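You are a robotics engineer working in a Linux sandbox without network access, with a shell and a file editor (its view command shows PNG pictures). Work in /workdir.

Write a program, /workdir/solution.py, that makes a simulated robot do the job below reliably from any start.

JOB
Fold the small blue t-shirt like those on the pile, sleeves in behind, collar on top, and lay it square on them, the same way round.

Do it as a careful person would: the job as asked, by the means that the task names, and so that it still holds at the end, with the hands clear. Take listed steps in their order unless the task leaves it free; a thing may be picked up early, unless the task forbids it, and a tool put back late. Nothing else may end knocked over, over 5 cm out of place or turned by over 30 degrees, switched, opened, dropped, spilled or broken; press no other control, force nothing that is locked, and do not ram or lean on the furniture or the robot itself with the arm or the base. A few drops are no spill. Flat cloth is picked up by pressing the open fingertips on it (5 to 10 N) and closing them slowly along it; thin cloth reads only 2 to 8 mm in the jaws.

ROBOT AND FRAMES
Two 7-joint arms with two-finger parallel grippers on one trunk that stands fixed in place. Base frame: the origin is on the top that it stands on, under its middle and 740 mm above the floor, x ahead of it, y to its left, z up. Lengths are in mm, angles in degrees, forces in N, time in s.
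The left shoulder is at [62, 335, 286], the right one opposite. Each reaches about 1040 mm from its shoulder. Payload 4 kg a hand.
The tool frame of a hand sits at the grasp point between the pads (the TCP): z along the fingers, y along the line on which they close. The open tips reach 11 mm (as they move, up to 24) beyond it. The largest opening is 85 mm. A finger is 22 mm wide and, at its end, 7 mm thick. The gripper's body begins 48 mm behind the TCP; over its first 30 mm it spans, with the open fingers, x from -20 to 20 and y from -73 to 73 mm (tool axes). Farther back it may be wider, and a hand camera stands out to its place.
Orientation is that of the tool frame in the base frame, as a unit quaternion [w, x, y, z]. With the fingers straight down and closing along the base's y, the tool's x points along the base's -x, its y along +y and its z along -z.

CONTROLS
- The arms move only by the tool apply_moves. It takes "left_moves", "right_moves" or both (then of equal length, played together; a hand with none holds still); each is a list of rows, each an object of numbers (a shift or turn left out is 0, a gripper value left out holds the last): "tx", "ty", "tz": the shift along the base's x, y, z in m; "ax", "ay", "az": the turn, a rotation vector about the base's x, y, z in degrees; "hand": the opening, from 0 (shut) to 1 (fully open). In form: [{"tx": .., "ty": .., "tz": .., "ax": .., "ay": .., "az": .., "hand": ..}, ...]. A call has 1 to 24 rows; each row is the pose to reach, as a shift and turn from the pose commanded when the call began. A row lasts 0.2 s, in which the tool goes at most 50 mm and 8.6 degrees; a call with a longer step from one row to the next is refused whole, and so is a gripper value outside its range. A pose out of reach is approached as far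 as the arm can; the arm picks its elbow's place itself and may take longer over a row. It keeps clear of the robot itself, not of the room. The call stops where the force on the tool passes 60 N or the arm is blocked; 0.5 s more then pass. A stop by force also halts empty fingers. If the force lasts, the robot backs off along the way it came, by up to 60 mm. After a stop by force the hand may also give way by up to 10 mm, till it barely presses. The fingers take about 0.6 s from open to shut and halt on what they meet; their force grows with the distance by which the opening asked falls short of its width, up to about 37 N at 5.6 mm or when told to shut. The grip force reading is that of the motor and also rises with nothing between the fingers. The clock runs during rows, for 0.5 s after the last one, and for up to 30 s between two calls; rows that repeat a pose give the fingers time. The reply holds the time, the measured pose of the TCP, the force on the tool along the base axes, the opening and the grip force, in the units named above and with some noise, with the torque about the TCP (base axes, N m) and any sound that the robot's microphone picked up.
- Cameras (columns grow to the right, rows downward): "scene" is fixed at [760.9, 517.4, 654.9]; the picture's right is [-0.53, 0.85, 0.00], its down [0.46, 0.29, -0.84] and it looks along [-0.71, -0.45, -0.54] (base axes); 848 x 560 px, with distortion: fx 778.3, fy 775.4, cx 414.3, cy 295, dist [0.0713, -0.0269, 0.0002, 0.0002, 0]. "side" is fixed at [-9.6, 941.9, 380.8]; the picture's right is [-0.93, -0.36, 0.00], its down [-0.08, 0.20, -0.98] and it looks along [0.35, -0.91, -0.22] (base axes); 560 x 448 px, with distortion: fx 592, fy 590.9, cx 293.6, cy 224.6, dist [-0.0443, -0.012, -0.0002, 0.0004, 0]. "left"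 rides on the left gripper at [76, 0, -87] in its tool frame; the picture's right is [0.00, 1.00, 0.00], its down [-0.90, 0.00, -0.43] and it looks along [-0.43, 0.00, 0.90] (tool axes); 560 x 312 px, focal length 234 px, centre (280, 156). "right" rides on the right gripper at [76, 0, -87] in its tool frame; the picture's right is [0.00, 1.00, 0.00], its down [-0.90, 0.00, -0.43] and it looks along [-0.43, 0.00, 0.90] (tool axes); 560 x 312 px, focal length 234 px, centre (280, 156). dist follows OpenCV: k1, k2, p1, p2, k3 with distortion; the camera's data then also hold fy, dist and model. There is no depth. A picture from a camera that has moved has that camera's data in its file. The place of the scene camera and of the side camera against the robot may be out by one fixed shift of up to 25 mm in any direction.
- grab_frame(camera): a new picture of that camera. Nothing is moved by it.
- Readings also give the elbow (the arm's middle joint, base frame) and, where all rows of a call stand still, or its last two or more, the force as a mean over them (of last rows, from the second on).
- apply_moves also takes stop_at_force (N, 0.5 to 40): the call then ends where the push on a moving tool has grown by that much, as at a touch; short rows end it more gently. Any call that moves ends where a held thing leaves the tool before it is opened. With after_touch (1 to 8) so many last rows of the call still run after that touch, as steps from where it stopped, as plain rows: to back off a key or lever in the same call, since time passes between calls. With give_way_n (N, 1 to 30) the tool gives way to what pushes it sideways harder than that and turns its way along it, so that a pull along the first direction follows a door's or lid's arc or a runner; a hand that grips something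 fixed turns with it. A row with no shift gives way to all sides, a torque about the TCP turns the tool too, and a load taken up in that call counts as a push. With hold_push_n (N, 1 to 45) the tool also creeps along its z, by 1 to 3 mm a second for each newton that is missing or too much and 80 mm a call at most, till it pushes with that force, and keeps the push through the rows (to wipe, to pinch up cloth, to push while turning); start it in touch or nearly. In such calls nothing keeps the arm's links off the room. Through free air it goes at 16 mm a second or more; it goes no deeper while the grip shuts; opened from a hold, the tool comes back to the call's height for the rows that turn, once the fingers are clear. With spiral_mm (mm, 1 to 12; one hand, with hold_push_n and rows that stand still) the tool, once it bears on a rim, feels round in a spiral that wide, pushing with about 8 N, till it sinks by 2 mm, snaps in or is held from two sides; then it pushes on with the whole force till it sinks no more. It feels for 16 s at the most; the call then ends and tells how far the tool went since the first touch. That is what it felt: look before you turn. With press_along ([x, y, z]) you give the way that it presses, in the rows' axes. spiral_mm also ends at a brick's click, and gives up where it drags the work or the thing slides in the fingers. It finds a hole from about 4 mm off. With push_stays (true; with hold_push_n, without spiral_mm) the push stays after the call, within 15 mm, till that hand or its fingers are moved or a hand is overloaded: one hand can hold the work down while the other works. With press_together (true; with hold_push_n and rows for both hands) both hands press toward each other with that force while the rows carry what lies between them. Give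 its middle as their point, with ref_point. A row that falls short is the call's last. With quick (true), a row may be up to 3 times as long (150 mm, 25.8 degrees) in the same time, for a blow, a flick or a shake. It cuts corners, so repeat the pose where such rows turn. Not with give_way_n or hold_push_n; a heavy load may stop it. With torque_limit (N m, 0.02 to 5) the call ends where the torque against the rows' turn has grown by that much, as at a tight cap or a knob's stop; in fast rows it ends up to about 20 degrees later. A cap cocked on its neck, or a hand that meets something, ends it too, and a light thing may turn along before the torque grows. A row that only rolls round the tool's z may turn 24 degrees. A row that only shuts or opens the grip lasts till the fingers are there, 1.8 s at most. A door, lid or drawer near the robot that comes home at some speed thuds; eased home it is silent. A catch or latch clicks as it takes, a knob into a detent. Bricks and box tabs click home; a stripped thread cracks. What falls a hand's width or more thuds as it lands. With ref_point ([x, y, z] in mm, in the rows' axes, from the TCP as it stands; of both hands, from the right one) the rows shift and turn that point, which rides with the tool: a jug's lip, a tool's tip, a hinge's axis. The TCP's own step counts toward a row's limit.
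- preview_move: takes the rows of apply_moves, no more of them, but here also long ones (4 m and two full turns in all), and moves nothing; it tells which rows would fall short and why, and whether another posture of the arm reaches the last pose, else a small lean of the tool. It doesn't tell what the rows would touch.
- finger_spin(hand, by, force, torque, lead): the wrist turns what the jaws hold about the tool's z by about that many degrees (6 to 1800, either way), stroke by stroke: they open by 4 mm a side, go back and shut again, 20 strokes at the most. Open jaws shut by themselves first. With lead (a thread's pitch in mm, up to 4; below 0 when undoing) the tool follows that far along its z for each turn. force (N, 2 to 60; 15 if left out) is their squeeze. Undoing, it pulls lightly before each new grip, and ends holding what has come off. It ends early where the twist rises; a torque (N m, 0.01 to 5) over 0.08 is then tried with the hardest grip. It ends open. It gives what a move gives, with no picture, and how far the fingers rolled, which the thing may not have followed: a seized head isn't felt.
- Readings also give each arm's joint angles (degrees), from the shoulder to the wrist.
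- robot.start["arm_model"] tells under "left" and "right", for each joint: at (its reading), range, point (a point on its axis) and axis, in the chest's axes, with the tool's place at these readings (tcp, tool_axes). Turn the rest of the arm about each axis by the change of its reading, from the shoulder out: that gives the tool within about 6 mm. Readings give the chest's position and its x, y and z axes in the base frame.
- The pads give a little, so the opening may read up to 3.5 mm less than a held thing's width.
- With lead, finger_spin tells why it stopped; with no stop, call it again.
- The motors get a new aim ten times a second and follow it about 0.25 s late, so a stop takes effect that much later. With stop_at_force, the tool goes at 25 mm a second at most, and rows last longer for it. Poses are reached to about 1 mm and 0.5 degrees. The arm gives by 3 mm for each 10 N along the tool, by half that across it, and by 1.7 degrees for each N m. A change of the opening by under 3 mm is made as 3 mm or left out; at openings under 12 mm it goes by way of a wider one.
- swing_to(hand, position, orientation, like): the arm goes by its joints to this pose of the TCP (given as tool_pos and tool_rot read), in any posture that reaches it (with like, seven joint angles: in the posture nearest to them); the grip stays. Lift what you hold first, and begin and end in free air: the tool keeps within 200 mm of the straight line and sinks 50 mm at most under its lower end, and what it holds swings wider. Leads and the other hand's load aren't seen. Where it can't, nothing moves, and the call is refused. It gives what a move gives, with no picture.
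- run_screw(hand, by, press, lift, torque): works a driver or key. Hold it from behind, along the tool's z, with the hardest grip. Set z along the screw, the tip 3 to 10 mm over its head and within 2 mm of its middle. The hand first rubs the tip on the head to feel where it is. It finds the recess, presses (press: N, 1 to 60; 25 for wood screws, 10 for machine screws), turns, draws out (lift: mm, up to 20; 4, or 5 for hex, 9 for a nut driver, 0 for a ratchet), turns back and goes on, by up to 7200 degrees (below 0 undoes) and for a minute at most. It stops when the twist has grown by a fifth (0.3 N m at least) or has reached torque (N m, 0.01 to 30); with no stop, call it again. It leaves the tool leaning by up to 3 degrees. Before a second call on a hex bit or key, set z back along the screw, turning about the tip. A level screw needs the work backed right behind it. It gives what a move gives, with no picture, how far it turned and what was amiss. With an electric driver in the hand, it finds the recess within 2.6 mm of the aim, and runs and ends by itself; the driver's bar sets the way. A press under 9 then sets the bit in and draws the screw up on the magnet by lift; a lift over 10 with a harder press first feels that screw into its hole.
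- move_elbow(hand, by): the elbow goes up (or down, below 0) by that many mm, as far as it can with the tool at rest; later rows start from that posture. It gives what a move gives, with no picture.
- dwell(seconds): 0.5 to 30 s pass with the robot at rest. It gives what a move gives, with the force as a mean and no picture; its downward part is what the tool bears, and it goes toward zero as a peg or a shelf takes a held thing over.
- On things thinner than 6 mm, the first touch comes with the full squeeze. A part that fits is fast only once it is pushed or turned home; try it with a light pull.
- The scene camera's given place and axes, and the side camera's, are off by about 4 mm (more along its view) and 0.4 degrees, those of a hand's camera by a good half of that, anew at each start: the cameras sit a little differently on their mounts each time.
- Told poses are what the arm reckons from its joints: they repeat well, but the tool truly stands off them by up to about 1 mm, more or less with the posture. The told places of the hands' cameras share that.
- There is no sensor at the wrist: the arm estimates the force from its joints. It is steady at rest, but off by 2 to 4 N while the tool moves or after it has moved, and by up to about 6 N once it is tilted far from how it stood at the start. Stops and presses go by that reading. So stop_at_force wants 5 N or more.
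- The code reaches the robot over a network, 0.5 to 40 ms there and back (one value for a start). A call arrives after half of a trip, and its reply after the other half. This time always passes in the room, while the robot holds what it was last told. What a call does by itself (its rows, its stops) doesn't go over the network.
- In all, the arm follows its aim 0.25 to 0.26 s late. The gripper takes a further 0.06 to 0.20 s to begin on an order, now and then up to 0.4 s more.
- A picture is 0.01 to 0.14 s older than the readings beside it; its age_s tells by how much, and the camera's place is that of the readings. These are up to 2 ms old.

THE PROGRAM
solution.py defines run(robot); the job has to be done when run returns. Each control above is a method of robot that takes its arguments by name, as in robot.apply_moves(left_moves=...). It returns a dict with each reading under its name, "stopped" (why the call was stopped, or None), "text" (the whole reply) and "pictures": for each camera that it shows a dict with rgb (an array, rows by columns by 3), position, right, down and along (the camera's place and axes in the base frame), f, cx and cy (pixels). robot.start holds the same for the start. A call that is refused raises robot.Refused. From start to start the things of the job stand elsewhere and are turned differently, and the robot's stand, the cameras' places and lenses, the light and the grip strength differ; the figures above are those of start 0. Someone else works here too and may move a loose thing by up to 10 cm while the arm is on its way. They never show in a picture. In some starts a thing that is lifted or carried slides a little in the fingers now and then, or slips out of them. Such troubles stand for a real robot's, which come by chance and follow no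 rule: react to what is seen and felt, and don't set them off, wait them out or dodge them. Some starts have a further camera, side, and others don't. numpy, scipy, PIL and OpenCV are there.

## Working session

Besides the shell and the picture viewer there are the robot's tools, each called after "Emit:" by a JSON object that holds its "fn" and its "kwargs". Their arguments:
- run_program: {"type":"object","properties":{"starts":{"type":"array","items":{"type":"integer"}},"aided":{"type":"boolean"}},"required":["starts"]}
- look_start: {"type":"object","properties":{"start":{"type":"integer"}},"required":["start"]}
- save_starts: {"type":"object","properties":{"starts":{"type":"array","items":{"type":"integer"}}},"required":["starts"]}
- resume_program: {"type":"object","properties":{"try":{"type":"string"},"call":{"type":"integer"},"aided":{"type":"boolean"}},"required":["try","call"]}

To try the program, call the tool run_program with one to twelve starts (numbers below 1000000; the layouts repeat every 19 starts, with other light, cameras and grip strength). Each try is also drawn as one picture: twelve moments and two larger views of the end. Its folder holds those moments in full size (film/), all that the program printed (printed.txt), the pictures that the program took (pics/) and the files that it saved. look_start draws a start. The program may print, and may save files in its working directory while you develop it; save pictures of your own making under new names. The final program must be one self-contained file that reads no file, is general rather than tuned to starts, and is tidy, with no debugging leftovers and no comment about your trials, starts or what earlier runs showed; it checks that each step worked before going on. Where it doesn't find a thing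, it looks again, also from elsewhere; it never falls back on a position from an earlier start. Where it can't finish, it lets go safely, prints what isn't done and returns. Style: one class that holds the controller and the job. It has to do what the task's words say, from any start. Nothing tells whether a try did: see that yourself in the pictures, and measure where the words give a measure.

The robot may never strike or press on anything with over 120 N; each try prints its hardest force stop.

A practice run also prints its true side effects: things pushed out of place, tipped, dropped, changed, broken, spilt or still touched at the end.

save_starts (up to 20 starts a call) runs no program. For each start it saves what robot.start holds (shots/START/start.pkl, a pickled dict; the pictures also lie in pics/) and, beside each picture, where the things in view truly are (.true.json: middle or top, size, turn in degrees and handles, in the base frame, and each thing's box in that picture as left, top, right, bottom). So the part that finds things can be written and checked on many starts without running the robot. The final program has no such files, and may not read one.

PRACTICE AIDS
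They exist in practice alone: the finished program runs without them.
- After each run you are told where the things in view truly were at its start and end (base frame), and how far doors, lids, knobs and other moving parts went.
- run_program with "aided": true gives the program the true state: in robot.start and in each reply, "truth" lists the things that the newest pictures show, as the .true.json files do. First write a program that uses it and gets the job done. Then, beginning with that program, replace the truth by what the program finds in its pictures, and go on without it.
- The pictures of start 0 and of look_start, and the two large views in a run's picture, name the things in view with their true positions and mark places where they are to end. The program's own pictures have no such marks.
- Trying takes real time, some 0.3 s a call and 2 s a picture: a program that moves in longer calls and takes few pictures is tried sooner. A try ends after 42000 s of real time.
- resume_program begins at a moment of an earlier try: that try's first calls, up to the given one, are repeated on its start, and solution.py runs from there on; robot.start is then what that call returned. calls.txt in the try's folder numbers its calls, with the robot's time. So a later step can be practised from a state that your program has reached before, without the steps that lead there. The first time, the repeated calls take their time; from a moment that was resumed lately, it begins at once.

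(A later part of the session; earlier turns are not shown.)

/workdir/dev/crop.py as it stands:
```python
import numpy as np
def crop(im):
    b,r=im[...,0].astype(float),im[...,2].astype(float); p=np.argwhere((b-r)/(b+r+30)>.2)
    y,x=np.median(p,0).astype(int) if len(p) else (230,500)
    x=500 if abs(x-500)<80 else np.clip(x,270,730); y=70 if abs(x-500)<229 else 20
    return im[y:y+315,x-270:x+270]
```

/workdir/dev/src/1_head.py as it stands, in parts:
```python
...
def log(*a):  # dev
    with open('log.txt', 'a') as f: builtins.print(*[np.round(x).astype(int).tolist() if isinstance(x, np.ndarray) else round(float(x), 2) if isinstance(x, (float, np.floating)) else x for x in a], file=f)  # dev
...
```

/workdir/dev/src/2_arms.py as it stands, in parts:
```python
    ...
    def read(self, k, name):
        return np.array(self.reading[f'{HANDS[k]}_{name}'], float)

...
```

```bash
cd /workdir/dev; cat src/5_spread.py
```

```text
    # ------------------------------------------------------------------ spreading the shirt out

    @staticmethod
    def swept(*keys):
        """The places of two grips along key frames of (x, y, z of their middle, heading of the first, distance)."""
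        route = []
        for start, end in zip(np.array(keys[:-1], float), np.array(keys[1:], float)):
            count = int(max(norm((end - start)[:3]) / 118, abs(end - start)[3] / 30)) + 1
            for x, y, z, angle, distance in np.linspace(start, end, count + 1)[1:]:
                route.append([np.r_[[x, y] + sign * unit(angle) * distance / 2, z] for sign in SIDES])
        return route

    def lay_routes(self, places, distance, middle_x, hang, face_down=None):
        """Routes that lift the shirt by two places and lay it along the table.

        The face that looks the way the hands go comes to lie down. face_down is the heading, as the shirt lies now,
        of the face that should.
        """
        middle, angle = np.mean(places, 0), heading(places[0] - places[1])
        routes = []
        for way, end in itertools.product(SIDES, range(-360, 361, 180)):
            if abs(end - angle) > 200:
                continue
            wrong = face_down is not None and way * unit(face_down + end - angle)[1] < 0
            keys = [[*middle, 0, angle, distance], [*middle, 40, angle, distance],
                    [250, np.clip(middle[1], -60, 60), hang * .7, angle, distance]]
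            if abs(end - angle) > 30:
                keys += [[255, 0, hang + 10, angle, distance], [255, 0, hang + 15, end, distance]]
            keys += [[middle_x + x, way * y, z, end + 5 * way, distance]
                     for x, y, z in ((38, -265, hang + 15), (38, -265, hang), (4, 120, 30), (0, 170, 6))]
            routes.append((abs(end - angle) / 45 + 40 * wrong, self.swept(*keys)))
        return routes

    def draw_out(self, grip, **pinch):
        """Lifts the shirt by one grip and draws it out along the table."""
        middle, far = self.grid[self.cloth].mean(0), min(340, abs(self.pile[1]) - 180)
        over = [max(middle[0], 150), np.clip(middle[1], -170, 170)] if abs(middle[1]) < 330 else [270, middle[1]]
        routes = []
        for way in SIDES:
            keys = [[*grip[0], 0], [*grip[0], 40 + pinch['height']], [*(grip[0] + middle) / 2, 220], [*over, 480],
                    [260, -way * 190, 520], [260, way * (far - 40), 45], [260, way * far, 10]]
            routes.append((0, np.array(self.swept(*np.pad(keys, ((0, 0), (0, 2)))))[:, :1]))
        return self.carry([grip], routes, stride=80, twist=None, **pinch)

    def lift_by_tip(self, held):
        """Draws the shirt out by the tip that lies farthest from where it was last held, or takes it off the pile."""
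        on_pile = np.where(self.off_pile(self.grid) < -45, self.depth, 0) * self.chance.uniform(.5, 1, MAP_SHAPE)
        if on_pile.max() > 20 and (self.cloth & self.workable(self.grid)).sum() < 1500:
            place = self.grid.reshape(-1, 2)[np.argmax(on_pile)]
            return self.draw_out((place, self.pile[2], (-45, 45)), height=self.pile_height + 4, opening=60)
        line = self.outline(self.cloth)
        reach = norm(line - (self.grid[self.cloth].mean(0) if held is None else held))
        tips = np.flatnonzero(reach == ndimage.maximum_filter1d(reach, 31, mode='wrap'))
        order = np.argsort(self.chance.normal(-reach[tips], 40 * self.misses))
        for i in np.r_[tips[order], np.arange(0, len(line), 30)]:
            inward = heading(line[norm(line - line[i]) < 45].mean(0) - line[i] +
                             3 * unit(heading(line[(i + 5) % len(line)] - line[i - 5]) + 90))
            done = self.draw_out((self.inset(line[i] + 14 * unit(inward), 9), inward, (-30, 30)), height=2 - min(self.misses, 3))
            if done is not None:
                return done
        return None

    def lift_by_two(self, places, middle_x, face_down=None):
        """Lifts the shirt by two places, with the cloth taut between them, and lays it out along the table."""
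        places, opening = np.array([self.inset(place, 4) for place in places]), 32
        along, distance = heading(places[1] - places[0]), norm(places[1] - places[0]) - opening + 5
        if distance < 135:
            return None
        grips = [(places[0], along, (-28, 28)), (places[1], along + 180, (-28, 28))]
        return self.carry(grips, self.lay_routes(places, distance, middle_x, 400, face_down), 28, opening, -min(self.misses, 2))

    def find_edges(self, held):
        """Long straight pieces of the outline that begin at a corner, as (merit, two places), the best first."""
        line = self.outline(self.cloth)
        sharp, found = self.sharpness(line), []
        corners = np.flatnonzero((sharp > .45) & (sharp == ndimage.maximum_filter1d(sharp, 21, mode='wrap')))
        for corner, way in itertools.product(corners, SIDES):
            index = (corner + way * np.arange(190)) % len(line)
            edge, options = line[index] - line[corner], []
            for n in np.flatnonzero(abs(norm(edge) - 265) < 60):
                along, inward = unit(heading(edge[n]) + np.array([0, 90 * way]))
                aside = edge[:n] @ inward
                dent = (np.minimum(np.maximum.accumulate(-aside), np.maximum.accumulate(-aside[::-1])[::-1]) + aside).max()
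                merit = min(sharp[corner], 1) + .6 * min(sharp[index[n]], 1) - abs(norm(edge[n]) - 310) / 130 + aside.min() / 70 - dent / 15
                if held is not None:
                    merit += .15 * (norm(line[corner] - held) < 80) - (norm(line[corner] + edge[n] / 2 - held) < 80)
                options.append((merit, [line[corner] + 12 * along, line[index[n]] - 14 * along]))
            if options:
                merit, places = max(options, key=lambda option: option[0])
                found.append((merit, [self.inset(place, 8) for place in places]))
        return sorted(found, key=lambda option: self.chance.normal(-option[0], .2 * self.misses))

    def find_end(self, collar, held):
        """The frame in which the shirt's hem or its collar end best matches the outline, and how well (1 at best).

        The end that was last held counts for less: a lip may be turned under there.
        """
        edge = self.edge(BODY, lambda u, v: (v > 392) | (abs(v - 170) < 40) if collar else v < 150)
        inside = np.array(list(itertools.product(range(-135, 136, 15), np.arange(20, 250, 15) + 130 * collar)))
        tolerance = np.where(abs(edge[:, 0]) < HALF_WIDTH, 5 if collar else 8, 14)

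        def match(frame):
            score = np.exp(-(self.misfit(edge, frame) / tolerance) ** 2).mean() - 2 * np.mean(self.misfit(inside, frame) < 0)
            if self.motif.sum() > 50:
                score -= .3 * np.clip(norm(within(self.grid[self.motif].mean(0), frame) - [0, MOTIF]) / 40 - .7, -.3, 1)
            return score - .3 * (held is not None and norm(placed([0, 400 * collar], frame) - held) < 100)

        line, frames = self.outline(self.cloth), []
        for i in range(0, len(line), 3):
            ahead = np.roll(line, -i, 0)[:200]
            end = ahead[np.argmin(abs(norm(ahead - line[i]) - 300))]
            frame = np.r_[(line[i] + end) / 2, heading(end - line[i]) + 90]
            frames.append(np.r_[placed([0, 394], frame), frame[2] + 180] if collar else frame)
        frame = max((self.fit(edge, frame, [5]) for frame in sorted(frames, key=match)[-8:]), key=match)
        return match(frame), frame

    def lift_by_end(self, collar, frame):
        """Lifts the shirt by both shoulders or both corners of the hem, and lays it out face up."""
        line = within(self.outline(self.cloth), frame)
        if collar:
            places = [line[np.argmin(norm((line - [side * 140, 398]) * [2, 1]))] - [0, 6] for side in SIDES]
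        else:
            places = [line[np.argmin(norm(line - [side * 230, -75]))] + [-side * 11, 3] for side in SIDES]
        return self.lift_by_two(placed(places, frame), 220, frame[2] + 180 * (self.face_up() != collar))

    def face_up(self):
        return self.motif.sum() * MAP_STEP ** 2 > 500

    def lifts(self, held, history):
        """The ways to go on spreading the shirt, the most promising first, as (name, method, arguments)."""
        ends = [(*self.find_end(collar, held), collar) for collar in (False, True)]
        log('  ends', *[x for e in ends for x in e[:2]])  # dev
        (hem_match, hem, _), (top_match, top, _) = ends
        if min(hem_match, top_match) > .55 and abs(wrap(hem[2] - top[2])) < 15:
            whole_hem = within(hem[:2], top)[1] < 12 or history[-1:] == ['shoulders']
            order = [0, 1] if self.face_up() and whole_hem and history[-2:] != ['hem'] * 2 else [1, 0]
        else:
            order = np.argsort([-hem_match, -top_match - .1])
        going_round = len(history) > 6 and set(history[-7:]) <= {'hem', 'shoulders'}
        for match, frame, collar in (ends[i] for i in order):
            if match > .45 and not going_round and self.misses < 3:
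                yield 'shoulders' if collar else 'hem', self.lift_by_end, (collar, frame)
        if history and history[-2:] != ['edge'] * 2:
            for merit, places in self.find_edges(held):
                log('  edge', merit, *places)  # dev
                if merit > .75 - .13 * history[-4:].count('tip') - .3 * (self.cloth.sum() * MAP_STEP ** 2 > 80000):
                    yield 'edge', self.lift_by_two, (places, 235)
        yield 'tip', self.lift_by_tip, (held,)

    def spread(self):
        """Works on the shirt till it lies flat and face up along the table. Returns its frame."""
        held, history = None, []
        while True:
            self.look()
            if self.face_up():
                frame = self.lying_as(BODY, 90 * np.sign(self.grid[self.motif].mean(0)[1] - self.grid[self.cloth].mean(0)[1]))
                if frame is not None and abs(abs(frame[2]) - 90) < 14 and (abs(placed([0, 220], frame) - [230, 0]) < [50, 100]).all():
                    return frame
            for name, lift, arguments in self.lifts(held, history):
                done = lift(*arguments)
                if done is not None:
                    self.mark([], text=name); log('OP', name, done)  # dev
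                    held = self.released if done else None
                    history.append(name)
                    break
            else:
                raise RuntimeError('no part of the shirt is in reach')
```

```bash
cd /workdir/dev; cat src/6_fold.py src/7_pile.py src/9_job.py; cat ed.py build.py
```

```text
    # ------------------------------------------------------------------ folding

    @staticmethod
    def trimmed(low, high, start=0.):
        """The outline of the shirt's body between two lines along it, from a line across it up to the collar."""
        shape = np.clip(BODY, [low, start], [high, LENGTH])
        shape[2:, 1] = np.interp(shape[2:, 0], *BODY[:1:-1].T)
        return shape

    def lying_as(self, shape, angle):
        """The shirt's frame if it lies face up in that shape, roughly along a heading; else None."""
        def sleeveless(across, along):
            return (abs(across) < 130) | (along < ARMPIT - 30)

        frame, edge = self.locate(shape, angle, sleeveless), self.edge(shape, sleeveless)
        folded = np.isin(edge[:, 0], shape[:2, 0]) & (abs(edge[:, 0]) < HALF_WIDTH) | (edge[:, 1] == shape[0, 1]) & (shape[0, 1] > 0)
        wrong = abs(self.misfit(edge, frame)) / np.where(folded, 16, 11)
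        motif = within(self.grid[self.motif].mean(0), frame) - [0, MOTIF] if self.face_up() else np.full(2, np.inf)
        self.mark(placed(shape, frame), (0, 255, 255), line=True); log('  lying', frame, 'wrong', np.percentile(wrong, 90), wrong.max(), 'motif', np.clip(motif, -999, 999), self.misfit(edge, frame)[::4] if np.median(wrong) < .5 else '')  # dev
        return frame if np.percentile(wrong, 90) < 1 and wrong.max() < 1.8 and norm(motif) < 16 else None

    def tuck_under(self, places, outward, flap, pull):
        """Pinches up a ridge at both ends of a fold line, lifts it till the flap beyond it hangs free, and lays
        the shirt down again over that flap, drawn outward by pull."""
        opening = 32
        taut = places + np.outer(SIDES, 4 * unit(heading(places[0] - places[1])))
        keys = [(-opening / 2 - 4, 14), (-.45 * flap, .5 * flap), (-.92 * flap, flap + 8), (-.72 * flap, flap - 8),
                (-.45 * flap, .55 * flap), (-22, 40), (pull, 8)]
        route = [np.c_[taut + shift * unit(outward), [z, z]] for shift, z in keys]
        grips = [(place, outward + 180, (-8, 8)) for place in places]
        return self.workable(places).all() and self.carry(grips, [(0, route)], opening, opening, -min(self.misses, 2), 35)

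    def tuck_side(self, frame, side):
        """Folds one side in behind, with its sleeve."""
        line = self.width / 2 - 14
        places = self.span(*placed([[side * (line - 2), -30], [side * line, LENGTH + 30]], frame), 9)
        outward = frame[2] - 90 * side
        return self.tuck_under(places, outward, 140, FAR_X - 3 - places[:, 0].max() if unit(outward)[0] > 0 else 21)

    def tuck_hem(self, frame):
        """Folds the hem in behind, so far that the pinch for the last fold will hold it too."""
        line = (LENGTH - self.length) / 2 + 27
        return self.tuck_under(self.span(*placed([[-self.width, line], [self.width, line]], frame), 14), frame[2] + 180, line + 2, 10)

    def fold(self, frame):
        """Folds the flat shirt and lays it on the pile. Tells whether all steps worked."""
        half, outer = self.width / 2 - 7, 1 if unit(frame[2])[1] > 0 else -1
        shapes = [BODY, self.trimmed(*sorted((outer * half, -outer * HALF_WIDTH))), self.trimmed(-half, half),
                  self.trimmed(-half, half, (LENGTH - self.length) / 2 + 25)]
        steps = [lambda: self.tuck_side(frame, outer), lambda: self.tuck_side(frame, -outer),
                 lambda: self.tuck_hem(frame), lambda: self.lay_on_pile(frame)]
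        stage = 0
        for _ in range(len(steps) + 3):
            done = steps[stage]()
            self.mark([], text=f'fold{stage}'); log('OP fold', stage, done)  # dev
            if done and stage == len(steps) - 1:
                return True
            self.look(8)
            for stage in range(min(stage + 1, len(steps) - 1), stage - 1, -1):
                found = self.lying_as(shapes[stage], frame[2])
                if found is not None:
                    frame = found
                    break
            else:
                return False
        return False

    # ------------------------------------------------------------------ the pile

    def view_pile(self, middle):
        """Two pictures from above the pile, taken by the nearer hand."""
        k, pictures = int(middle[1] < 0), []
        for aside in (-60, 60):
            goal = PARK.copy()
            goal[k] = np.r_[middle + [5, SIDES[k] * aside], 330, VIEW[k, 3:]]
            self.travel(goal)
            pictures.append(self.picture(k))
        return pictures

    def map_pile(self, pictures, height):
        """Maps the pile's top shirt and the motif on it."""
        red = self.mosaic(pictures, 'red', self.grid, height)
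        top = ndimage.binary_fill_holes(self.patch(red, .21, .15))
        return top, ndimage.binary_erosion(top, iterations=5) & (red < .17)

    def pile_sightings(self):
        """Rough places of the pile: where it last was, then where views of both ends of the table show it."""
        if self.pile is not None:
            yield self.pile[:2]
        for x, y, z in ((220, 500, 360), (120, 600, 420), (330, 400, 460)):
            self.travel(np.array([[x, side * y, z, 0, 0, 0, 85.] for side in SIDES]))
            top = self.map_pile([self.picture(k) for k in (0, 1)], 40)[0]
            if top.any():
                yield self.grid[top].mean(0)

    def find_pile(self):
        """Measures the pile: the frame of its middle, which points to its collar, its size and its height."""
        for place in self.pile_sightings():
            pictures = self.view_pile(place)
            motifs = [self.grid[self.map_pile([picture], 0)[1]] for picture in pictures]
            if min(map(len, motifs)) < 50:
                continue
            feet = np.array([motif.mean(0) for motif in motifs])
            slopes = [(picture['position'][:2] - foot) / picture['position'][2] for picture, foot in zip(pictures, feet)]
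            height = (feet[0] - feet[1]) @ (slopes[1] - slopes[0]) / norm(slopes[1] - slopes[0]) ** 2
            edge = self.outline(self.map_pile(pictures, height - 5)[0])
            middle, _, angle = cv2.minAreaRect(edge.astype(np.float32))
            angle += 90 * np.round(wrap(heading(middle - feet[0] - height * slopes[0]) - angle) / 90)
            width, length = np.ptp(within(edge, np.r_[middle, angle]), axis=0) + [7, 10]
            log('PILE', np.array(middle), angle, height, width, length)  # dev
            if 150 < width < 240 and 190 < length < 280 and 5 < height < 150:
                self.pile, self.pile_height, self.width, self.length = np.r_[middle, angle], height + 8, width, length
                return
        raise RuntimeError('the pile is not to be seen')

    def lay_on_pile(self, frame):
        """Lifts the shirt at its last fold, so that the hem's part falls in behind, and lays it on the pile, collar first."""
        self.find_pile()
        line, hang, top = LENGTH - self.length + 5, self.length - 22, self.pile_height
        places = self.span(*placed([[-self.width, line], [self.width, line]], frame), 18)
        middle, angle, distance = places.mean(0), heading(places[0] - places[1]), norm(places[0] - places[1]) + 6
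        end, high = angle + wrap(self.pile[2] - frame[2]), top + hang + 40
        routes = []
        for short in (0, 8, 16, 30, 50, 80, 110, 140, 170):
            def over(along):
                return placed([0, self.length / 2 - along], self.pile) + short * np.sign(unit(self.pile[2])[0]) * unit(self.pile[2])

            keys = [[*middle + along * unit(frame[2]), z, angle] for along, z in ((0, 0), (20, 14), (60, 110), (100, 200), (100, high))]
            keys += [[290, np.clip(self.pile[1], -120, 120), high, angle], [290, np.clip(self.pile[1], -250, 250), high, end],
                     [max(over(0)[0], 270), over(0)[1], high, end], [*over(2), high, end], [*over(2), high - 5, end]]
            keys += [[*over(along), top + z, end] for along, z in
                     ((2, hang + 15), (17, hang - 20), (hang / 2, hang / 2), (hang - 35, 42), (hang - 5, 14))]
            routes.append((short, self.swept(*[key + [distance] for key in keys])))
        return self.carry([(place, frame[2], (-8, 8)) for place in places], routes, 32, 40, 1 - min(self.misses, 2), 45)

    def see_on_pile(self):
        """Maps the shirt on the pile. Returns the frame of its middle, or None where it is not neatly folded."""
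        self.map_cloth(self.view_pile(self.pile[:2]), self.pile_height + 12)
        self.snap(self.pile_height + 12)  # dev
        if not self.face_up():
            return None
        shape = self.trimmed(-self.width / 2, self.width / 2, LENGTH - self.length) - [0, LENGTH - self.length / 2]
        frame = self.locate(shape, self.pile[2])
        misfit = self.misfit(self.edge(shape), frame)
        size = np.ptp(within(self.outline(self.cloth), frame), axis=0) - [self.width, self.length]
        self.mark(placed(shape, frame), (0, 255, 255), line=True); self.mark(placed(shape, self.pile), (0, 255, 0), line=True); log('ONPILE', within(frame[:2], self.pile), wrap(frame[2] - self.pile[2]), 'size', size, misfit[::2])  # dev
        return frame if abs(size).max() < 22 and -25 < misfit.min() and misfit.max() < 15 else None

    def square_up(self):
        """Tells whether the shirt lies neat and square on the pile, after drawing it into place where needed."""
        corners = np.array(list(itertools.product(SIDES, repeat=2))) * [self.width / 2, self.length / 2]
        for slides_left in range(3, -1, -1):
            frame = self.see_on_pile()
            if frame is None:
                return False
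            off = max(abs(within(placed(corners, frame), self.pile) - corners).max(), self.off_pile(self.outline(self.cloth)).max())
            log('  off', off)  # dev
            if off < 18 or not slides_left or self.slide(frame) is None:
                return off < 24

    def slide(self, frame):
        """Draws the shirt square over the pile, by the middle of the edge that leads."""
        across, along = within(self.pile[:2], frame)
        way = np.array([0, -1] if -along > abs(across) / 2 or along > 2 * abs(across) else [np.sign(across), 0])
        inward, opening = heading(frame[:2] - placed(way, frame)), 40
        place = self.span(placed(200 * way, frame), frame[:2], 12)[0]
        held = within(place + opening / 2 * unit(inward), frame)
        turn = wrap(self.pile[2] - frame[2])
        route = [[[*spot, self.pile_height + 12]] for spot in np.linspace(placed(held, frame), placed(held, self.pile), 3)]
        return self.carry([(place, inward, (-8, 8))], [(0, route)], 24, opening, self.pile_height + 2, 25, turn)

    # ------------------------------------------------------------------ the job

    def work(self):
        try:
            for k in (0, 1):
                if abs(self.read(k, 'joint angles')[2]) > 60:
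                    self.swing(k, self.pair[k] + [0, 0, 30, 0, 0, 0, 0])
            self.find_pile()
            while not (self.fold(self.spread()) and self.square_up()):
                print('The fold did not come out neatly: beginning again.')
            self.travel(VIEW)
        except (RuntimeError, self.robot.Refused) as trouble:
            print(f'The shirt is not folded on the pile: {trouble}.')
        except Exception: log(traceback.format_exc()); print(traceback.format_exc()[-300:])  # dev


def run(robot):
    ShirtFolder(robot).work()
def sub(name,*pairs):
    import glob
    p=glob.glob(f'/workdir/dev/src/{name}*')[0]; s=open(p).read()
    for a,b in zip(pairs[::2],pairs[1::2]):
        assert s.count(a)==1,(s.count(a),a); s=s.replace(a,b)
    open(p,'w').write(s)
def func(name,fn,new):
    """replace method fn (with its decorator) by new text"""
    import glob,re
    p=glob.glob(f'/workdir/dev/src/{name}*')[0]; s=open(p).read()
    m=re.search(r'(    @staticmethod\n)?    def '+fn+r'\(.*?(?=^    (?:def |@|# ---)|^def |\Z)',s,re.S|re.M); assert m,fn
    open(p,'w').write(s[:m.start()]+(new.strip('\n')+'\n\n' if new else '')+s[m.end():])
"""build.py [final] [job file]: joins dev/src into solution.py"""
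import sys,glob,re
final='final' in sys.argv
files=sorted(glob.glob('/workdir/dev/src/[0-9]_*.py'))
text=''.join(open(f).read() for f in files)
for a in sys.argv[1:]:
    if a.endswith('.py'): text+=open(a).read()
out=[]
for l in text.split('\n'):
    if final:
        if l.rstrip().endswith('# dev'): continue
        l=l.replace('#> ','')
    elif '#> ' in l: continue
    out.append(l)
open('/workdir/solution.py','w').write('\n'.join(out)); compile('\n'.join(out),'solution.py','exec'); print(len(out),'lines')
```

```bash
cd /workdir; ls; ls dev; ls */021_start7 2>/dev/null | head -40
```

```text
dev
pics
runs
shots
solution.py
start0
build.py
core1.py
core2.py
crop.py
data.py
ed.py
exp2.py
fake.py
fake0.py
geo.py
job_a.py
job_el.py
job_fold.py
job_pile.py
job_roll.py
kin.py
lg.sh
lib0.py
mont.py
old_fold_A.py
ops.py
pick.py
row.py
sheet.py
src
t1.py
t2.py
t3.py
t4.py
t5.py
t6.py
t7.py
t8.py
t9.py
calls.txt
film
film.png
log.txt
look01.jpg
look02.jpg
look03.jpg
look04.jpg
look05.jpg
look06.jpg
look07.jpg
look08.jpg
look09.jpg
look10.jpg
look11.jpg
look12.jpg
look13.jpg
look14.jpg
look15.jpg
look16.jpg
look17.jpg
look18.jpg
pics
printed.txt
solution.py
```

```bash
cd /workdir/dev; cat sheet.py row.py lg.sh ops.py; python3 ops.py 021; grep -n -E "LOOK|OP |ONPILE|lying" ../runs/021_start7/log.txt | cut -c1-220
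```

```text
"""sheet.py run [starts,comma] [width] [first] [count]: one row of looks per start"""
import sys,glob,cv2,numpy as np
from crop import crop
run=sys.argv[1]; ds=sorted(glob.glob(f'/workdir/runs/{run}_*'),key=lambda d:int(d.split('start')[-1].split('_')[0]))
if len(sys.argv)>2 and sys.argv[2]!='all': ds=[d for d in ds if d.split('start')[-1] in sys.argv[2].split(',')]
w=int(sys.argv[3]) if len(sys.argv)>3 else 240
a=int(sys.argv[4]) if len(sys.argv)>4 else 0; n=int(sys.argv[5]) if len(sys.argv)>5 else 99
cols=1960//w; rows=[]; flat=[]
for d in ds:
    ims=[]
    for f in sorted(glob.glob(d+'/**/look*.jpg',recursive=True))[a:][:n]:
        im=crop(cv2.imread(f)); im=cv2.resize(im,(w,w*315//540),interpolation=cv2.INTER_AREA if w<540 else cv2.INTER_CUBIC)
        cv2.putText(im,d.split('start')[-1]+':'+f[-6:-4],(2,14),0,.5,(0,0,255),2); ims.append(im)
    flat+=ims if n<cols else ims+[np.zeros_like(ims[0])]*(-len(ims)%cols)
flat+=[np.zeros_like(flat[0])]*(-len(flat)%cols)
cv2.imwrite('/workdir/pics/m.png',np.vstack([np.hstack(flat[i:i+cols]) for i in range(0,len(flat),cols)]))
"""row.py run [extra files]: all looks of a run, cropped round the blue cloth"""
import sys,glob,cv2,numpy as np
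d=glob.glob(f'/workdir/runs/{sys.argv[1]}*')[0]; out=[]
for f in sorted(glob.glob(d+'/look*.jpg')):
    im=cv2.imread(f); b=(im[...,0].astype(int)-im[...,2]>45); ys,xs=np.nonzero(b)
    if not len(ys): continue
    y,x=int(np.median(ys)),int(np.median(xs)); im=cv2.copyMakeBorder(im,200,200,200,200,0)
    out.append(im[y+200-115:y+200+115,x+200-170:x+200+170])
out=out[-int(sys.argv[2]):]
out+=[cv2.resize(cv2.imread(f'{d}/{f}.png')[:,50:510],(340,230)) for f in sys.argv[3:]]
c=min(5,len(out)); out+=[out[0]*0]*(-len(out)%c)
cv2.imwrite('/workdir/pics/m.png',np.vstack([np.hstack(out[i:i+c]) for i in range(0,len(out),c)]))
cd /workdir; date +%T; f=$(ls runs/$1*/log.txt|head -1); grep -E "^(fold|half|strip|packet|flat|T2|  LET|on pile|transfer|slide|PILE|Trace|[A-Za-z]*Error)" $f | cut -c1-230; grep -o "own_corners.*" $f | sed 's/\.0//g'
"""ops.py run: one line per start: area, op"""
import sys,glob,re
for d in sorted(glob.glob(f'/workdir/runs/{sys.argv[1]}_*'),key=lambda d:int(d.split('start')[-1])):
    out=[]
    for l in open(d+'/log.txt'):
        w=l.split()
        if l.startswith('LOOK'): out.append(f" {w[1]}:{int(w[3])//1000}{'u' if int(w[5])>500 else ''}")
        if l.startswith('OP'): out.append((w[1][0].upper() if w[1]!='fold' else 'F'+w[2])+('' if w[-1]=='True' else '!' if w[-1]=='False' else '?'))
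        if l.startswith('  off'): out.append(f'(off {float(w[1]):.0f})')
        if l.startswith('ONPILE'): out.append('P')
    print(d.split('start')[-1],''.join(out))
0  1:36T 2:73E 3:95H 4:110T 5:64T 6:55T 7:59E 8:84H 9:103uE 10:108uE 11:87uT 12:51uT 13:55E 14:64uT 15:53T 16:60E 17:99u
1  1:36T 2:57T 3:67T 4:59E 5:94H 6:111uH 7:129uS 8:121uH 9:136uF0 10:108uF1 11:79uF2 12:58uF3 13:45uP 14:59uT 15:51T 16:57T 17:53T 18:63
2  1:35T 2:56uT 3:61T 4:61E 5:69T 6:69E 7:97H 8:117uS 9:130uH 10:129uH 11:132uF0 12:105uF1 13:79uF2 14:56u 15:56uT 16:57T 17:64E 18:127u
3  1:35T 2:52T 3:59T 4:55E! 5:56T 6:74E 7:84H 8:122uS 9:136uF0 10:102u 11:103uT 12:60T 13:57T 14:52uT 15:54T 16:61E 17:91S 18:78u
4  1:35T! 2:35T! 3:35T! 4:35T! 5:40E 6:111S 7:99H 8:115H 9:133uF0 10:101u 11:102uT 12:50T 13:54E 14:68uT 15:66E 16:69T 17:64uT 18:63
5  1:36T 2:62T 3:54E 4:100E 5:105uT 6:64T 7:56E 8:84T 9:55T 10:54E 11:64T 12:52T 13:55uT 14:69T 15:65T 16:54T 17:63
6  1:36T! 2:36T! 3:36T! 4:36T 5:44E 6:73T 7:67uE 8:80uT 9:62uT 10:52T 11:60T 12:45T 13:58E 14:86H 15:121S 16:112uH 17:137u
7  1:36T 2:56T 3:62T 4:60E 5:129S 6:121uH 7:141uF0 8:108uF1 9:80uF2 10:58uF3 11:49uP 12:60uT! 13:59uT 14:38T 15:70uE 16:91uE 17:131uS 18:134u
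8  1:35T 2:53T 3:61T 4:79E 5:64E 6:68T 7:53E 8:68E 9:93H 10:99S 11:102H 12:94uH 13:116uH 14:125uS 15:124uH 16:126uT 17:56
9  1:35T 2:54T 3:54E 4:102H 5:117uS 6:132uH 7:133uS 8:138uF0 9:108uF1 10:76uF2 11:57uF3 12:45uP 13:56uT 14:46T 15:62E 16:54T 17:61E 18:117u
11  1:36T 2:61T 3:59E 4:71T 5:48T 6:52E 7:81S 8:97H 9:95H 10:81E 11:78H 12:73T 13:61T 14:71E 15:104uE 16:108S 17:112u
16  1:35T 2:65T 3:48E 4:79uT 5:72E 6:63T 7:90E! 8:46T 9:55T 10:65T 11:68T 12:62T 13:68E 14:85H 15:101uS 16:99uE 17:123
27:LOOK 1 area 36700 motif 0 clock 17.3
57:OP tip True
68:LOOK 2 area 56508 motif 60 clock 48.9
100:OP tip True
110:LOOK 3 area 62744 motif 0 clock 77.3
153:OP tip True
163:LOOK 4 area 60620 motif 0 clock 110.1
189:OP edge True
199:LOOK 5 area 129700 motif 0 clock 143.7
221:OP shoulders True
231:LOOK 6 area 121152 motif 780 clock 174.6
233:  lying [234, 160, -91] wrong 6.59 7.43 motif [-1, -10] [-3, -2, 1, 1, 1, 1, 0, 0, -2, -5, 0, 1, 1, 4, 4, 2, 0, -64, -72, -82, -74, -73, -73, -59, -43, 0, 0, 3, 5, 5, 4, -2]
257:OP hem True
261:LOOK 7 area 141808 motif 1312 clock 204.8
263:  lying [219, 177, -84] wrong 0.42 0.71 motif [10, 0] [1, 0, 0, 1, 0, 1, 0, 1, 2, 1, -1, 2, 5, 7, 8, 5, 3, 0, 0, 4, 0, -1, 3, 0, 0, 0, 3, 2, 4, 3, 2, -1]
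283:OP fold 0 True
287:LOOK 8 area 108076 motif 1352 clock 223.9
289:  lying [273, 185, -85] wrong 0.5 1.04 motif [2, 0] [-2, -1, 0, -1, 0, 1, 1, -3, -9, -7, -6, -5, -4, -5, -2, -1, -2, 2, 0, -2, 2, 3, -1, 0, -1, -2, -1, -2, -1, -2, -3, -4, -2, 0]
309:OP fold 1 True
319:LOOK 9 area 80348 motif 1276 clock 242.8
321:  lying [248, 183, -86] wrong 0.61 0.79 motif [7, -1] [0, 2, 0, -1, -1, -2, 13, 9, 7, 5, 3, 2, 1, 0, 1, 0, 2, 2, 2, -1, -1, -1, 0, 1, 10, 10, 10, 8, 8, 9, 7, 11, 8, 6, 3, 2, 0]
341:OP fold 2 True
351:LOOK 10 area 58052 motif 1272 clock 267.7
353:  lying [231, 226, -83] wrong 0.86 1.28 motif [6, -1] [-6, 3, 7, 6, 3, -2, 3, 10, 1, 0, 1, 1, 1, 2, 2, -1, 0, 2, 3, 3, 8, 9, 11, 11, 12, 14, 20, 20, 8]
389:OP fold 3 True
396:LOOK 11 area 49216 motif 1200 clock 320.7
398:ONPILE [1, 0] -0.67 size [50, 4] [-2, 1, 1, 1, 1, 1, 1, 2, 2, 2, 2, 2, 0, 5, 7, 9, 11, 15, 17, 20, 22, 25, 26, 24, 14, 1, 1, 2, 1, 1, 2, 5, 3, 6, -1, 3, 4, 2, 11, 21, 19, 12, 11, 9, 5, 3, 1, 1, 0, -1]
418:LOOK 12 area 60428 motif 1464 clock 335.2
420:  lying [186, 441, 91] wrong 10.08 12.57 motif [77, -132] 
434:OP tip False
464:LOOK 13 area 59264 motif 1512 clock 369.8
466:  lying [189, 419, 96] wrong 12.42 15.25 motif [75, -143] 
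505:OP tip True
518:LOOK 14 area 38568 motif 0 clock 413.8
554:OP tip True
564:LOOK 15 area 70644 motif 1220 clock 442.2
566:  lying [354, 284, -104] wrong 14.52 17.11 motif [24, -14] 
597:OP edge True
601:LOOK 16 area 91748 motif 1120 clock 479.6
603:  lying [118, 164, -62] wrong 8.75 12.82 motif [120, -77] 
628:OP edge True
632:LOOK 17 area 131328 motif 1296 clock 514.4
634:  lying [236, 183, -87] wrong 1.06 1.83 motif [0, 0] [-3, 1, -1, -1, -3, -2, -2, -2, 0, -1, -11, -15, -9, -5, -1, 1, 1, -1, -2, -3, -7, -9, -8, -12, -17, -2, 2, 0, 0, 0, -2, -7]
664:OP shoulders True
674:LOOK 18 area 134072 motif 1260 clock 547.6
676:  lying [297, 204, -101] wrong 0.91 1.21 motif [0, -1] [0, 1, 0, -1, -3, -1, -3, -3, -3, -2, -1, 1, 2, 3, 3, 4, 3, -5, -5, -2, -10, -13, -7, -10, -11, -4, 2, 3, 4, 4, 3, 0]
```

```bash
cd /workdir/runs; python3 -c "
import cv2,numpy as np
ims=[cv2.imread(f'021_start7/look{n:02d}.jpg') for n in range(7,12)]
rows=[im[60:400,300:700] for im in ims[:4]]+[ims[4][60:400,600:1000]]
ims=[cv2.imread(f'021_start1/look{n:02d}.jpg') for n in range(9,14)]
rows2=[im[60:400,300:700] for im in ims[:4]]+[ims[4][60:400,600:1000]]
cv2.imwrite('/tmp/a.jpg',np.vstack([np.hstack(rows),np.hstack(rows2)]))"
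```

```text
(no output)
```

View /tmp/a.jpg

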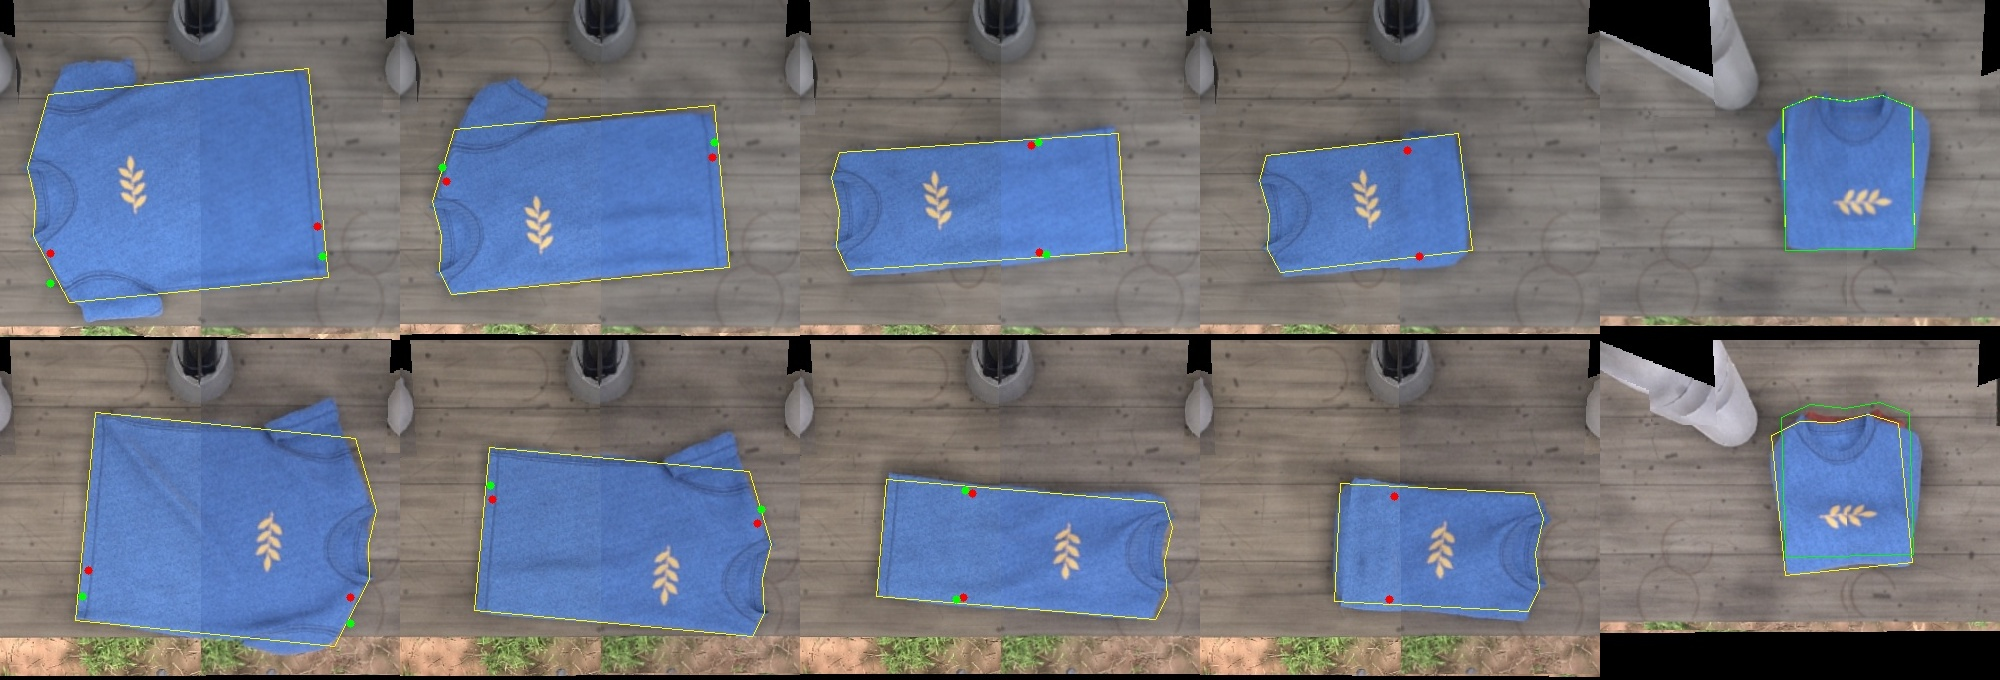

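```bash
cd /workdir/dev; cat > el.py <<'E'
"""el.py run: elbow statistics"""
import sys,glob,re,numpy as np
for d in sorted(glob.glob(f'/workdir/runs/{sys.argv[1]}_*'),key=lambda d:int(d.split('start')[-1])):
    E=[];Q=[]; ev=[]
    for l in open(d+'/log.txt'):
        m=re.search(r'q (\[.*?\]) el (\[.*?\])',l)
        if m: Q.append(eval(m[1])); E.append(eval(m[2]))
        if ' rows ' in l and len(l.split())>5: ev.append(l.strip()[:70])
    E=np.array(E);Q=np.array(Q)
    print(d.split('start')[-1],len(E)//2,'elbow x pct',np.percentile(E[:,0],[0,2,10,50]).round(),'z min',E[:,2].min(),'J3',np.percentile(abs(Q[:,2]),[50,90,100]).round(),'swings',open(d+'/log.txt').read().count('rows swing'),ev[:3])
E
python3 el.py 021; sed -n 20,75p ../runs/021_start6/log.txt | cut -c1-200
```

```text
0 167 elbow x pct [-174. -151.  -37.  105.] z min 465 J3 [  9.  46. 138.] swings 30 []
1 177 elbow x pct [-221. -167.  -64.   57.] z min 378 J3 [  9.  48. 138.] swings 37 []
2 172 elbow x pct [-177. -165.  -36.   94.] z min 444 J3 [  9.  45. 138.] swings 34 []
3 177 elbow x pct [-175. -148.  -35.   54.] z min 405 J3 [ 11.  48. 147.] swings 35 []
4 173 elbow x pct [-202. -151.  -36.   38.] z min 391 J3 [  9.  44. 138.] swings 34 ['[134.9] rows 24 real 1196 stopped in row 6 (left hand): the held thing']
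5 184 elbow x pct [-219. -149.  -36.   18.] z min 434 J3 [  9.  43. 137.] swings 36 []
6 171 elbow x pct [-164. -142.  -27.   66.] z min 445 J3 [ 9. 41. 93.] swings 33 []
7 165 elbow x pct [-196. -176.  -67.   54.] z min 380 J3 [ 14.  44. 109.] swings 27 ['[16.6] rows swing real 52 stopped (left hand): the arm was blocked; th', '[48.2] rows swing real 727 stopped (left hand): the arm was blocked; t', '[325.6] rows swing real 6144 stopped (left hand): the arm was blocked;']
8 151 elbow x pct [-207. -149.  -37.  117.] z min 459 J3 [  9.  38. 124.] swings 19 []
9 172 elbow x pct [-194. -171.  -40.   96.] z min 378 J3 [  9.  47. 139.] swings 30 []
11 159 elbow x pct [-178. -148.  -34.   90.] z min 440 J3 [ 13.  44. 137.] swings 27 []
16 177 elbow x pct [-195. -171.  -37.   98.] z min 425 J3 [  9.  48. 138.] swings 36 ['[17.8] rows swing real 58 stopped (left hand): the arm was blocked (up', '[45.3] rows swing real 612 stopped (left hand): the arm was blocked; t']
  [19.9] rows swing real 58 
      l [225, 130, 341, 0, 16, 0, 85] err [0, 0, 0, 0] F [1, 0, 0] w 85.2 q [59, -14, -8, 110, 13, 78, -69] el [12, 419, 694]
      r [225, -130, 310, 0, 16, 0, 85] err [1, 0, 1, 0] F [0, 0, -1] w 85.2 q [9, -19, -41, 114, 0, 70, -49] el [-77, -358, 683]
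  [22.8] rows swing real 66 
      l [225, 130, 341, 0, 16, 0, 85] err [0, 0, 0, 0] F [1, 0, 0] w 85.2 q [58, -14, -8, 110, 13, 78, -68] el [12, 419, 694]
      r [225, -130, 340, 0, 16, 0, 85] err [0, 0, 0, 0] F [-1, -1, -2] w 85.2 q [58, -14, -8, 110, 13, 77, -68] el [11, -419, 694]
  [23.6] rows 1 real 69 
      l [225, 130, 310, 0, 16, 0, 85] err [0, 1, 0, 0] F [1, -1, 0] w 85.2 q [58, -13, -9, 115, 14, 72, -70] el [15, 413, 696]
      r [225, -130, 310, 0, 16, 0, 85] err [0, 0, 0, 0] F [0, 0, 0] w 85.2 q [57, -13, -9, 114, 13, 72, -70] el [14, -412, 696]
LOOK 1 area 36708 motif 0 clock 23.6
   truth ["{'name': 'small blue t-shirt', 'centre': [238.0, 183.0, 26.0], 'corners': [[110.0, 226.0, 7.0], [252.0, 69.0, 8.0], [354.0, 196.0, 5.0], [263.0, 280.0, 31.0]], 'top_z': 73.0, 'own_corners':
  ends -0.55 [201, 104, 40] -0.85 [488, 425, 223]
  carry [[124.0, 230.0]] plans [(1.3, [1]), (1.3, [1]), (1.6, [1]), (1.9, [1]), (2.4, [1]), (2.6, [1])] took 0.98
   gaps 20.4 113.88 17.55
  [28.3] rows 8 real 85 
      l [300, 430, 330, 0, 5, 0, 85] err [0, -1, -1, 0] F [1, 0, 0] w 85.2 q [59, -28, 50, 109, 22, 85, -12] el [-35, 501, 658]
      r [125, 234, 117, 71, -7, 14, 36] err [0, 0, 1, 0] F [0, -2, -1] w 36.3 q [63, 38, -24, 90, 9, 42, -16] el [184, -102, 617]
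  [33.1] rows swing real 99 
      l [300, 430, 360, 0, 5, 0, 85] err [0, 0, 0, 0] F [0, -1, 0] w 85.2 q [-16, -12, 7, 103, 0, 84, 23] el [-23, 312, 698]
      r [125, 234, 117, 71, -7, 14, 36] err [0, 0, 1, 0] F [0, -2, -1] w 36.3 q [63, 38, -24, 90, 9, 42, -16] el [184, -102, 617]
  [33.8] rows 1 real 101 
      l [300, 430, 330, 0, 5, 0, 85] err [0, 1, -1, 0] F [1, -2, 0] w 85.2 q [-16, -11, 8, 108, -1, 79, 24] el [-16, 313, 699]
      r [125, 234, 117, 71, -7, 14, 36] err [0, 0, 1, 0] F [0, -2, -1] w 36.3 q [63, 38, -24, 90, 9, 42, -16] el [184, -102, 617]
   hover wrong 0
  [34.8] rows 6 real 106 
      l [300, 430, 330, 0, 5, 0, 85] err [0, 0, 0, 0] F [1, -2, 0] w 85.2 q [-16, -11, 8, 108, -1, 79, 24] el [-16, 313, 699]
      r [142, 228, 4, 71, 3, 9, 0] err [-17, 6, 65, 0] F [-1, -1, 0] w 36.3 q [74, 42, -15, 89, 16, 41, -26] el [142, -60, 598]
     ! right hand out of reach, approached as far as the arm can: row 1 (row 1: the arm would meet the other arm; short by 10.0 mm and 2.0 degrees)
  LET GO []
  [36.4] rows 1 real 112 
      l [300, 430, 338, 0, 5, 0, 40] err [0, 0, 1, 0] F [3, -2, 0] w 39.7 q [-9, -11, 13, 106, 0, 80, 22] el [-22, 323, 699]
      r [126, 235, 77, 71, 1, 9, 40] err [0, 0, 0, 0] F [-2, 0, -2] w 40.3 q [74, 42, -16, 89, 16, 42, -26] el [142, -64, 601]
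  [37.2] rows 1 real 115 
      l [300, 430, 338, 0, 5, 0, 40] err [0, 0, 0, 0] F [2, -1, 0] w 39.7 q [-9, -11, 13, 106, 0, 80, 22] el [-22, 323, 699]
      r [126, 235, 130, 71, -9, 9, 40] err [0, 0, 0, 0] F [0, 0, -2] w 40.3 q [63, 40, -25, 84, 8, 51, -15] el [187, -93, 610]
OP tip False
  [40.1] rows 7 real 125 
      l [225, 130, 310, 0, 16, 0, 85] err [0, 1, 0, 0] F [1, -2, -1] w 85.2 q [-9, -26, -47, 114, -10, 71, -34] el [-125, 309, 663]
      r [225, -130, 310, 0, 16, 0, 85] err [0, 0, -1, 0] F [0, 0, 0] w 85.2 q [57, -13, -10, 115, 13, 72, -70] el [12, -412, 696]
  [43.8] rows swing real 136 
      l [225, 131, 340, 0, 16, 0, 85] err [0, 0, 0, 0] F [0, 0, 0] w 85.2 q [57, -14, -9, 110, 13, 78, -68] el [11, 417, 695]
      r [225, -130, 310, 0, 16, 0, 85] err [0, 0, -1, 0] F [0, 0, 0] w 85.2 q [57, -13, -10, 115, 13, 72, -70] el [12, -412, 696]
  [44.5] rows 1 real 138 
      l [225, 130, 310, 0, 16, 0, 85] err [0, 0, -1, 0] F [1, 1, 1] w 85.2 q [57, -13, -9, 115, 13, 72, -70] el [12, 414, 695]
      r [225, -130, 310, 0, 16, 0, 85] err [0, 1, -1, 0] F [0, 0, 0] w 85.2 q [57, -13, -10, 115, 13, 72, -70] el [12, -412, 696]
LOOK 2 area 36684 motif 0 clock 44.5
   truth ["{'name': 'small blue t-shirt', 'centre': [238.0, 183.0, 26.0], 'corners': [[110.0, 226.0, 7.0], [252.0, 69.0, 8.0], [354.0, 196.0, 5.0], [263.0, 280.0, 31.0]], 'top_z': 73.0, 'own_corners':
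  ends -0.55 [201, 103, 40] -0.84 [488, 425, 223]
  edge 0.25 [120, 228] [316, 80]
  edge 0.33 [320, 82] [122, 226]
  edge -0.25 [324, 84] [258, 278]
  edge -0.66 [182, 266] [322, 88]
  edge -0.91 [182, 266] [306, 84]
  edge -0.45 [258, 280] [322, 88]
  edge -0.78 [342, 204] [126, 236]
  edge -0.7 [122, 232] [340, 204]
```

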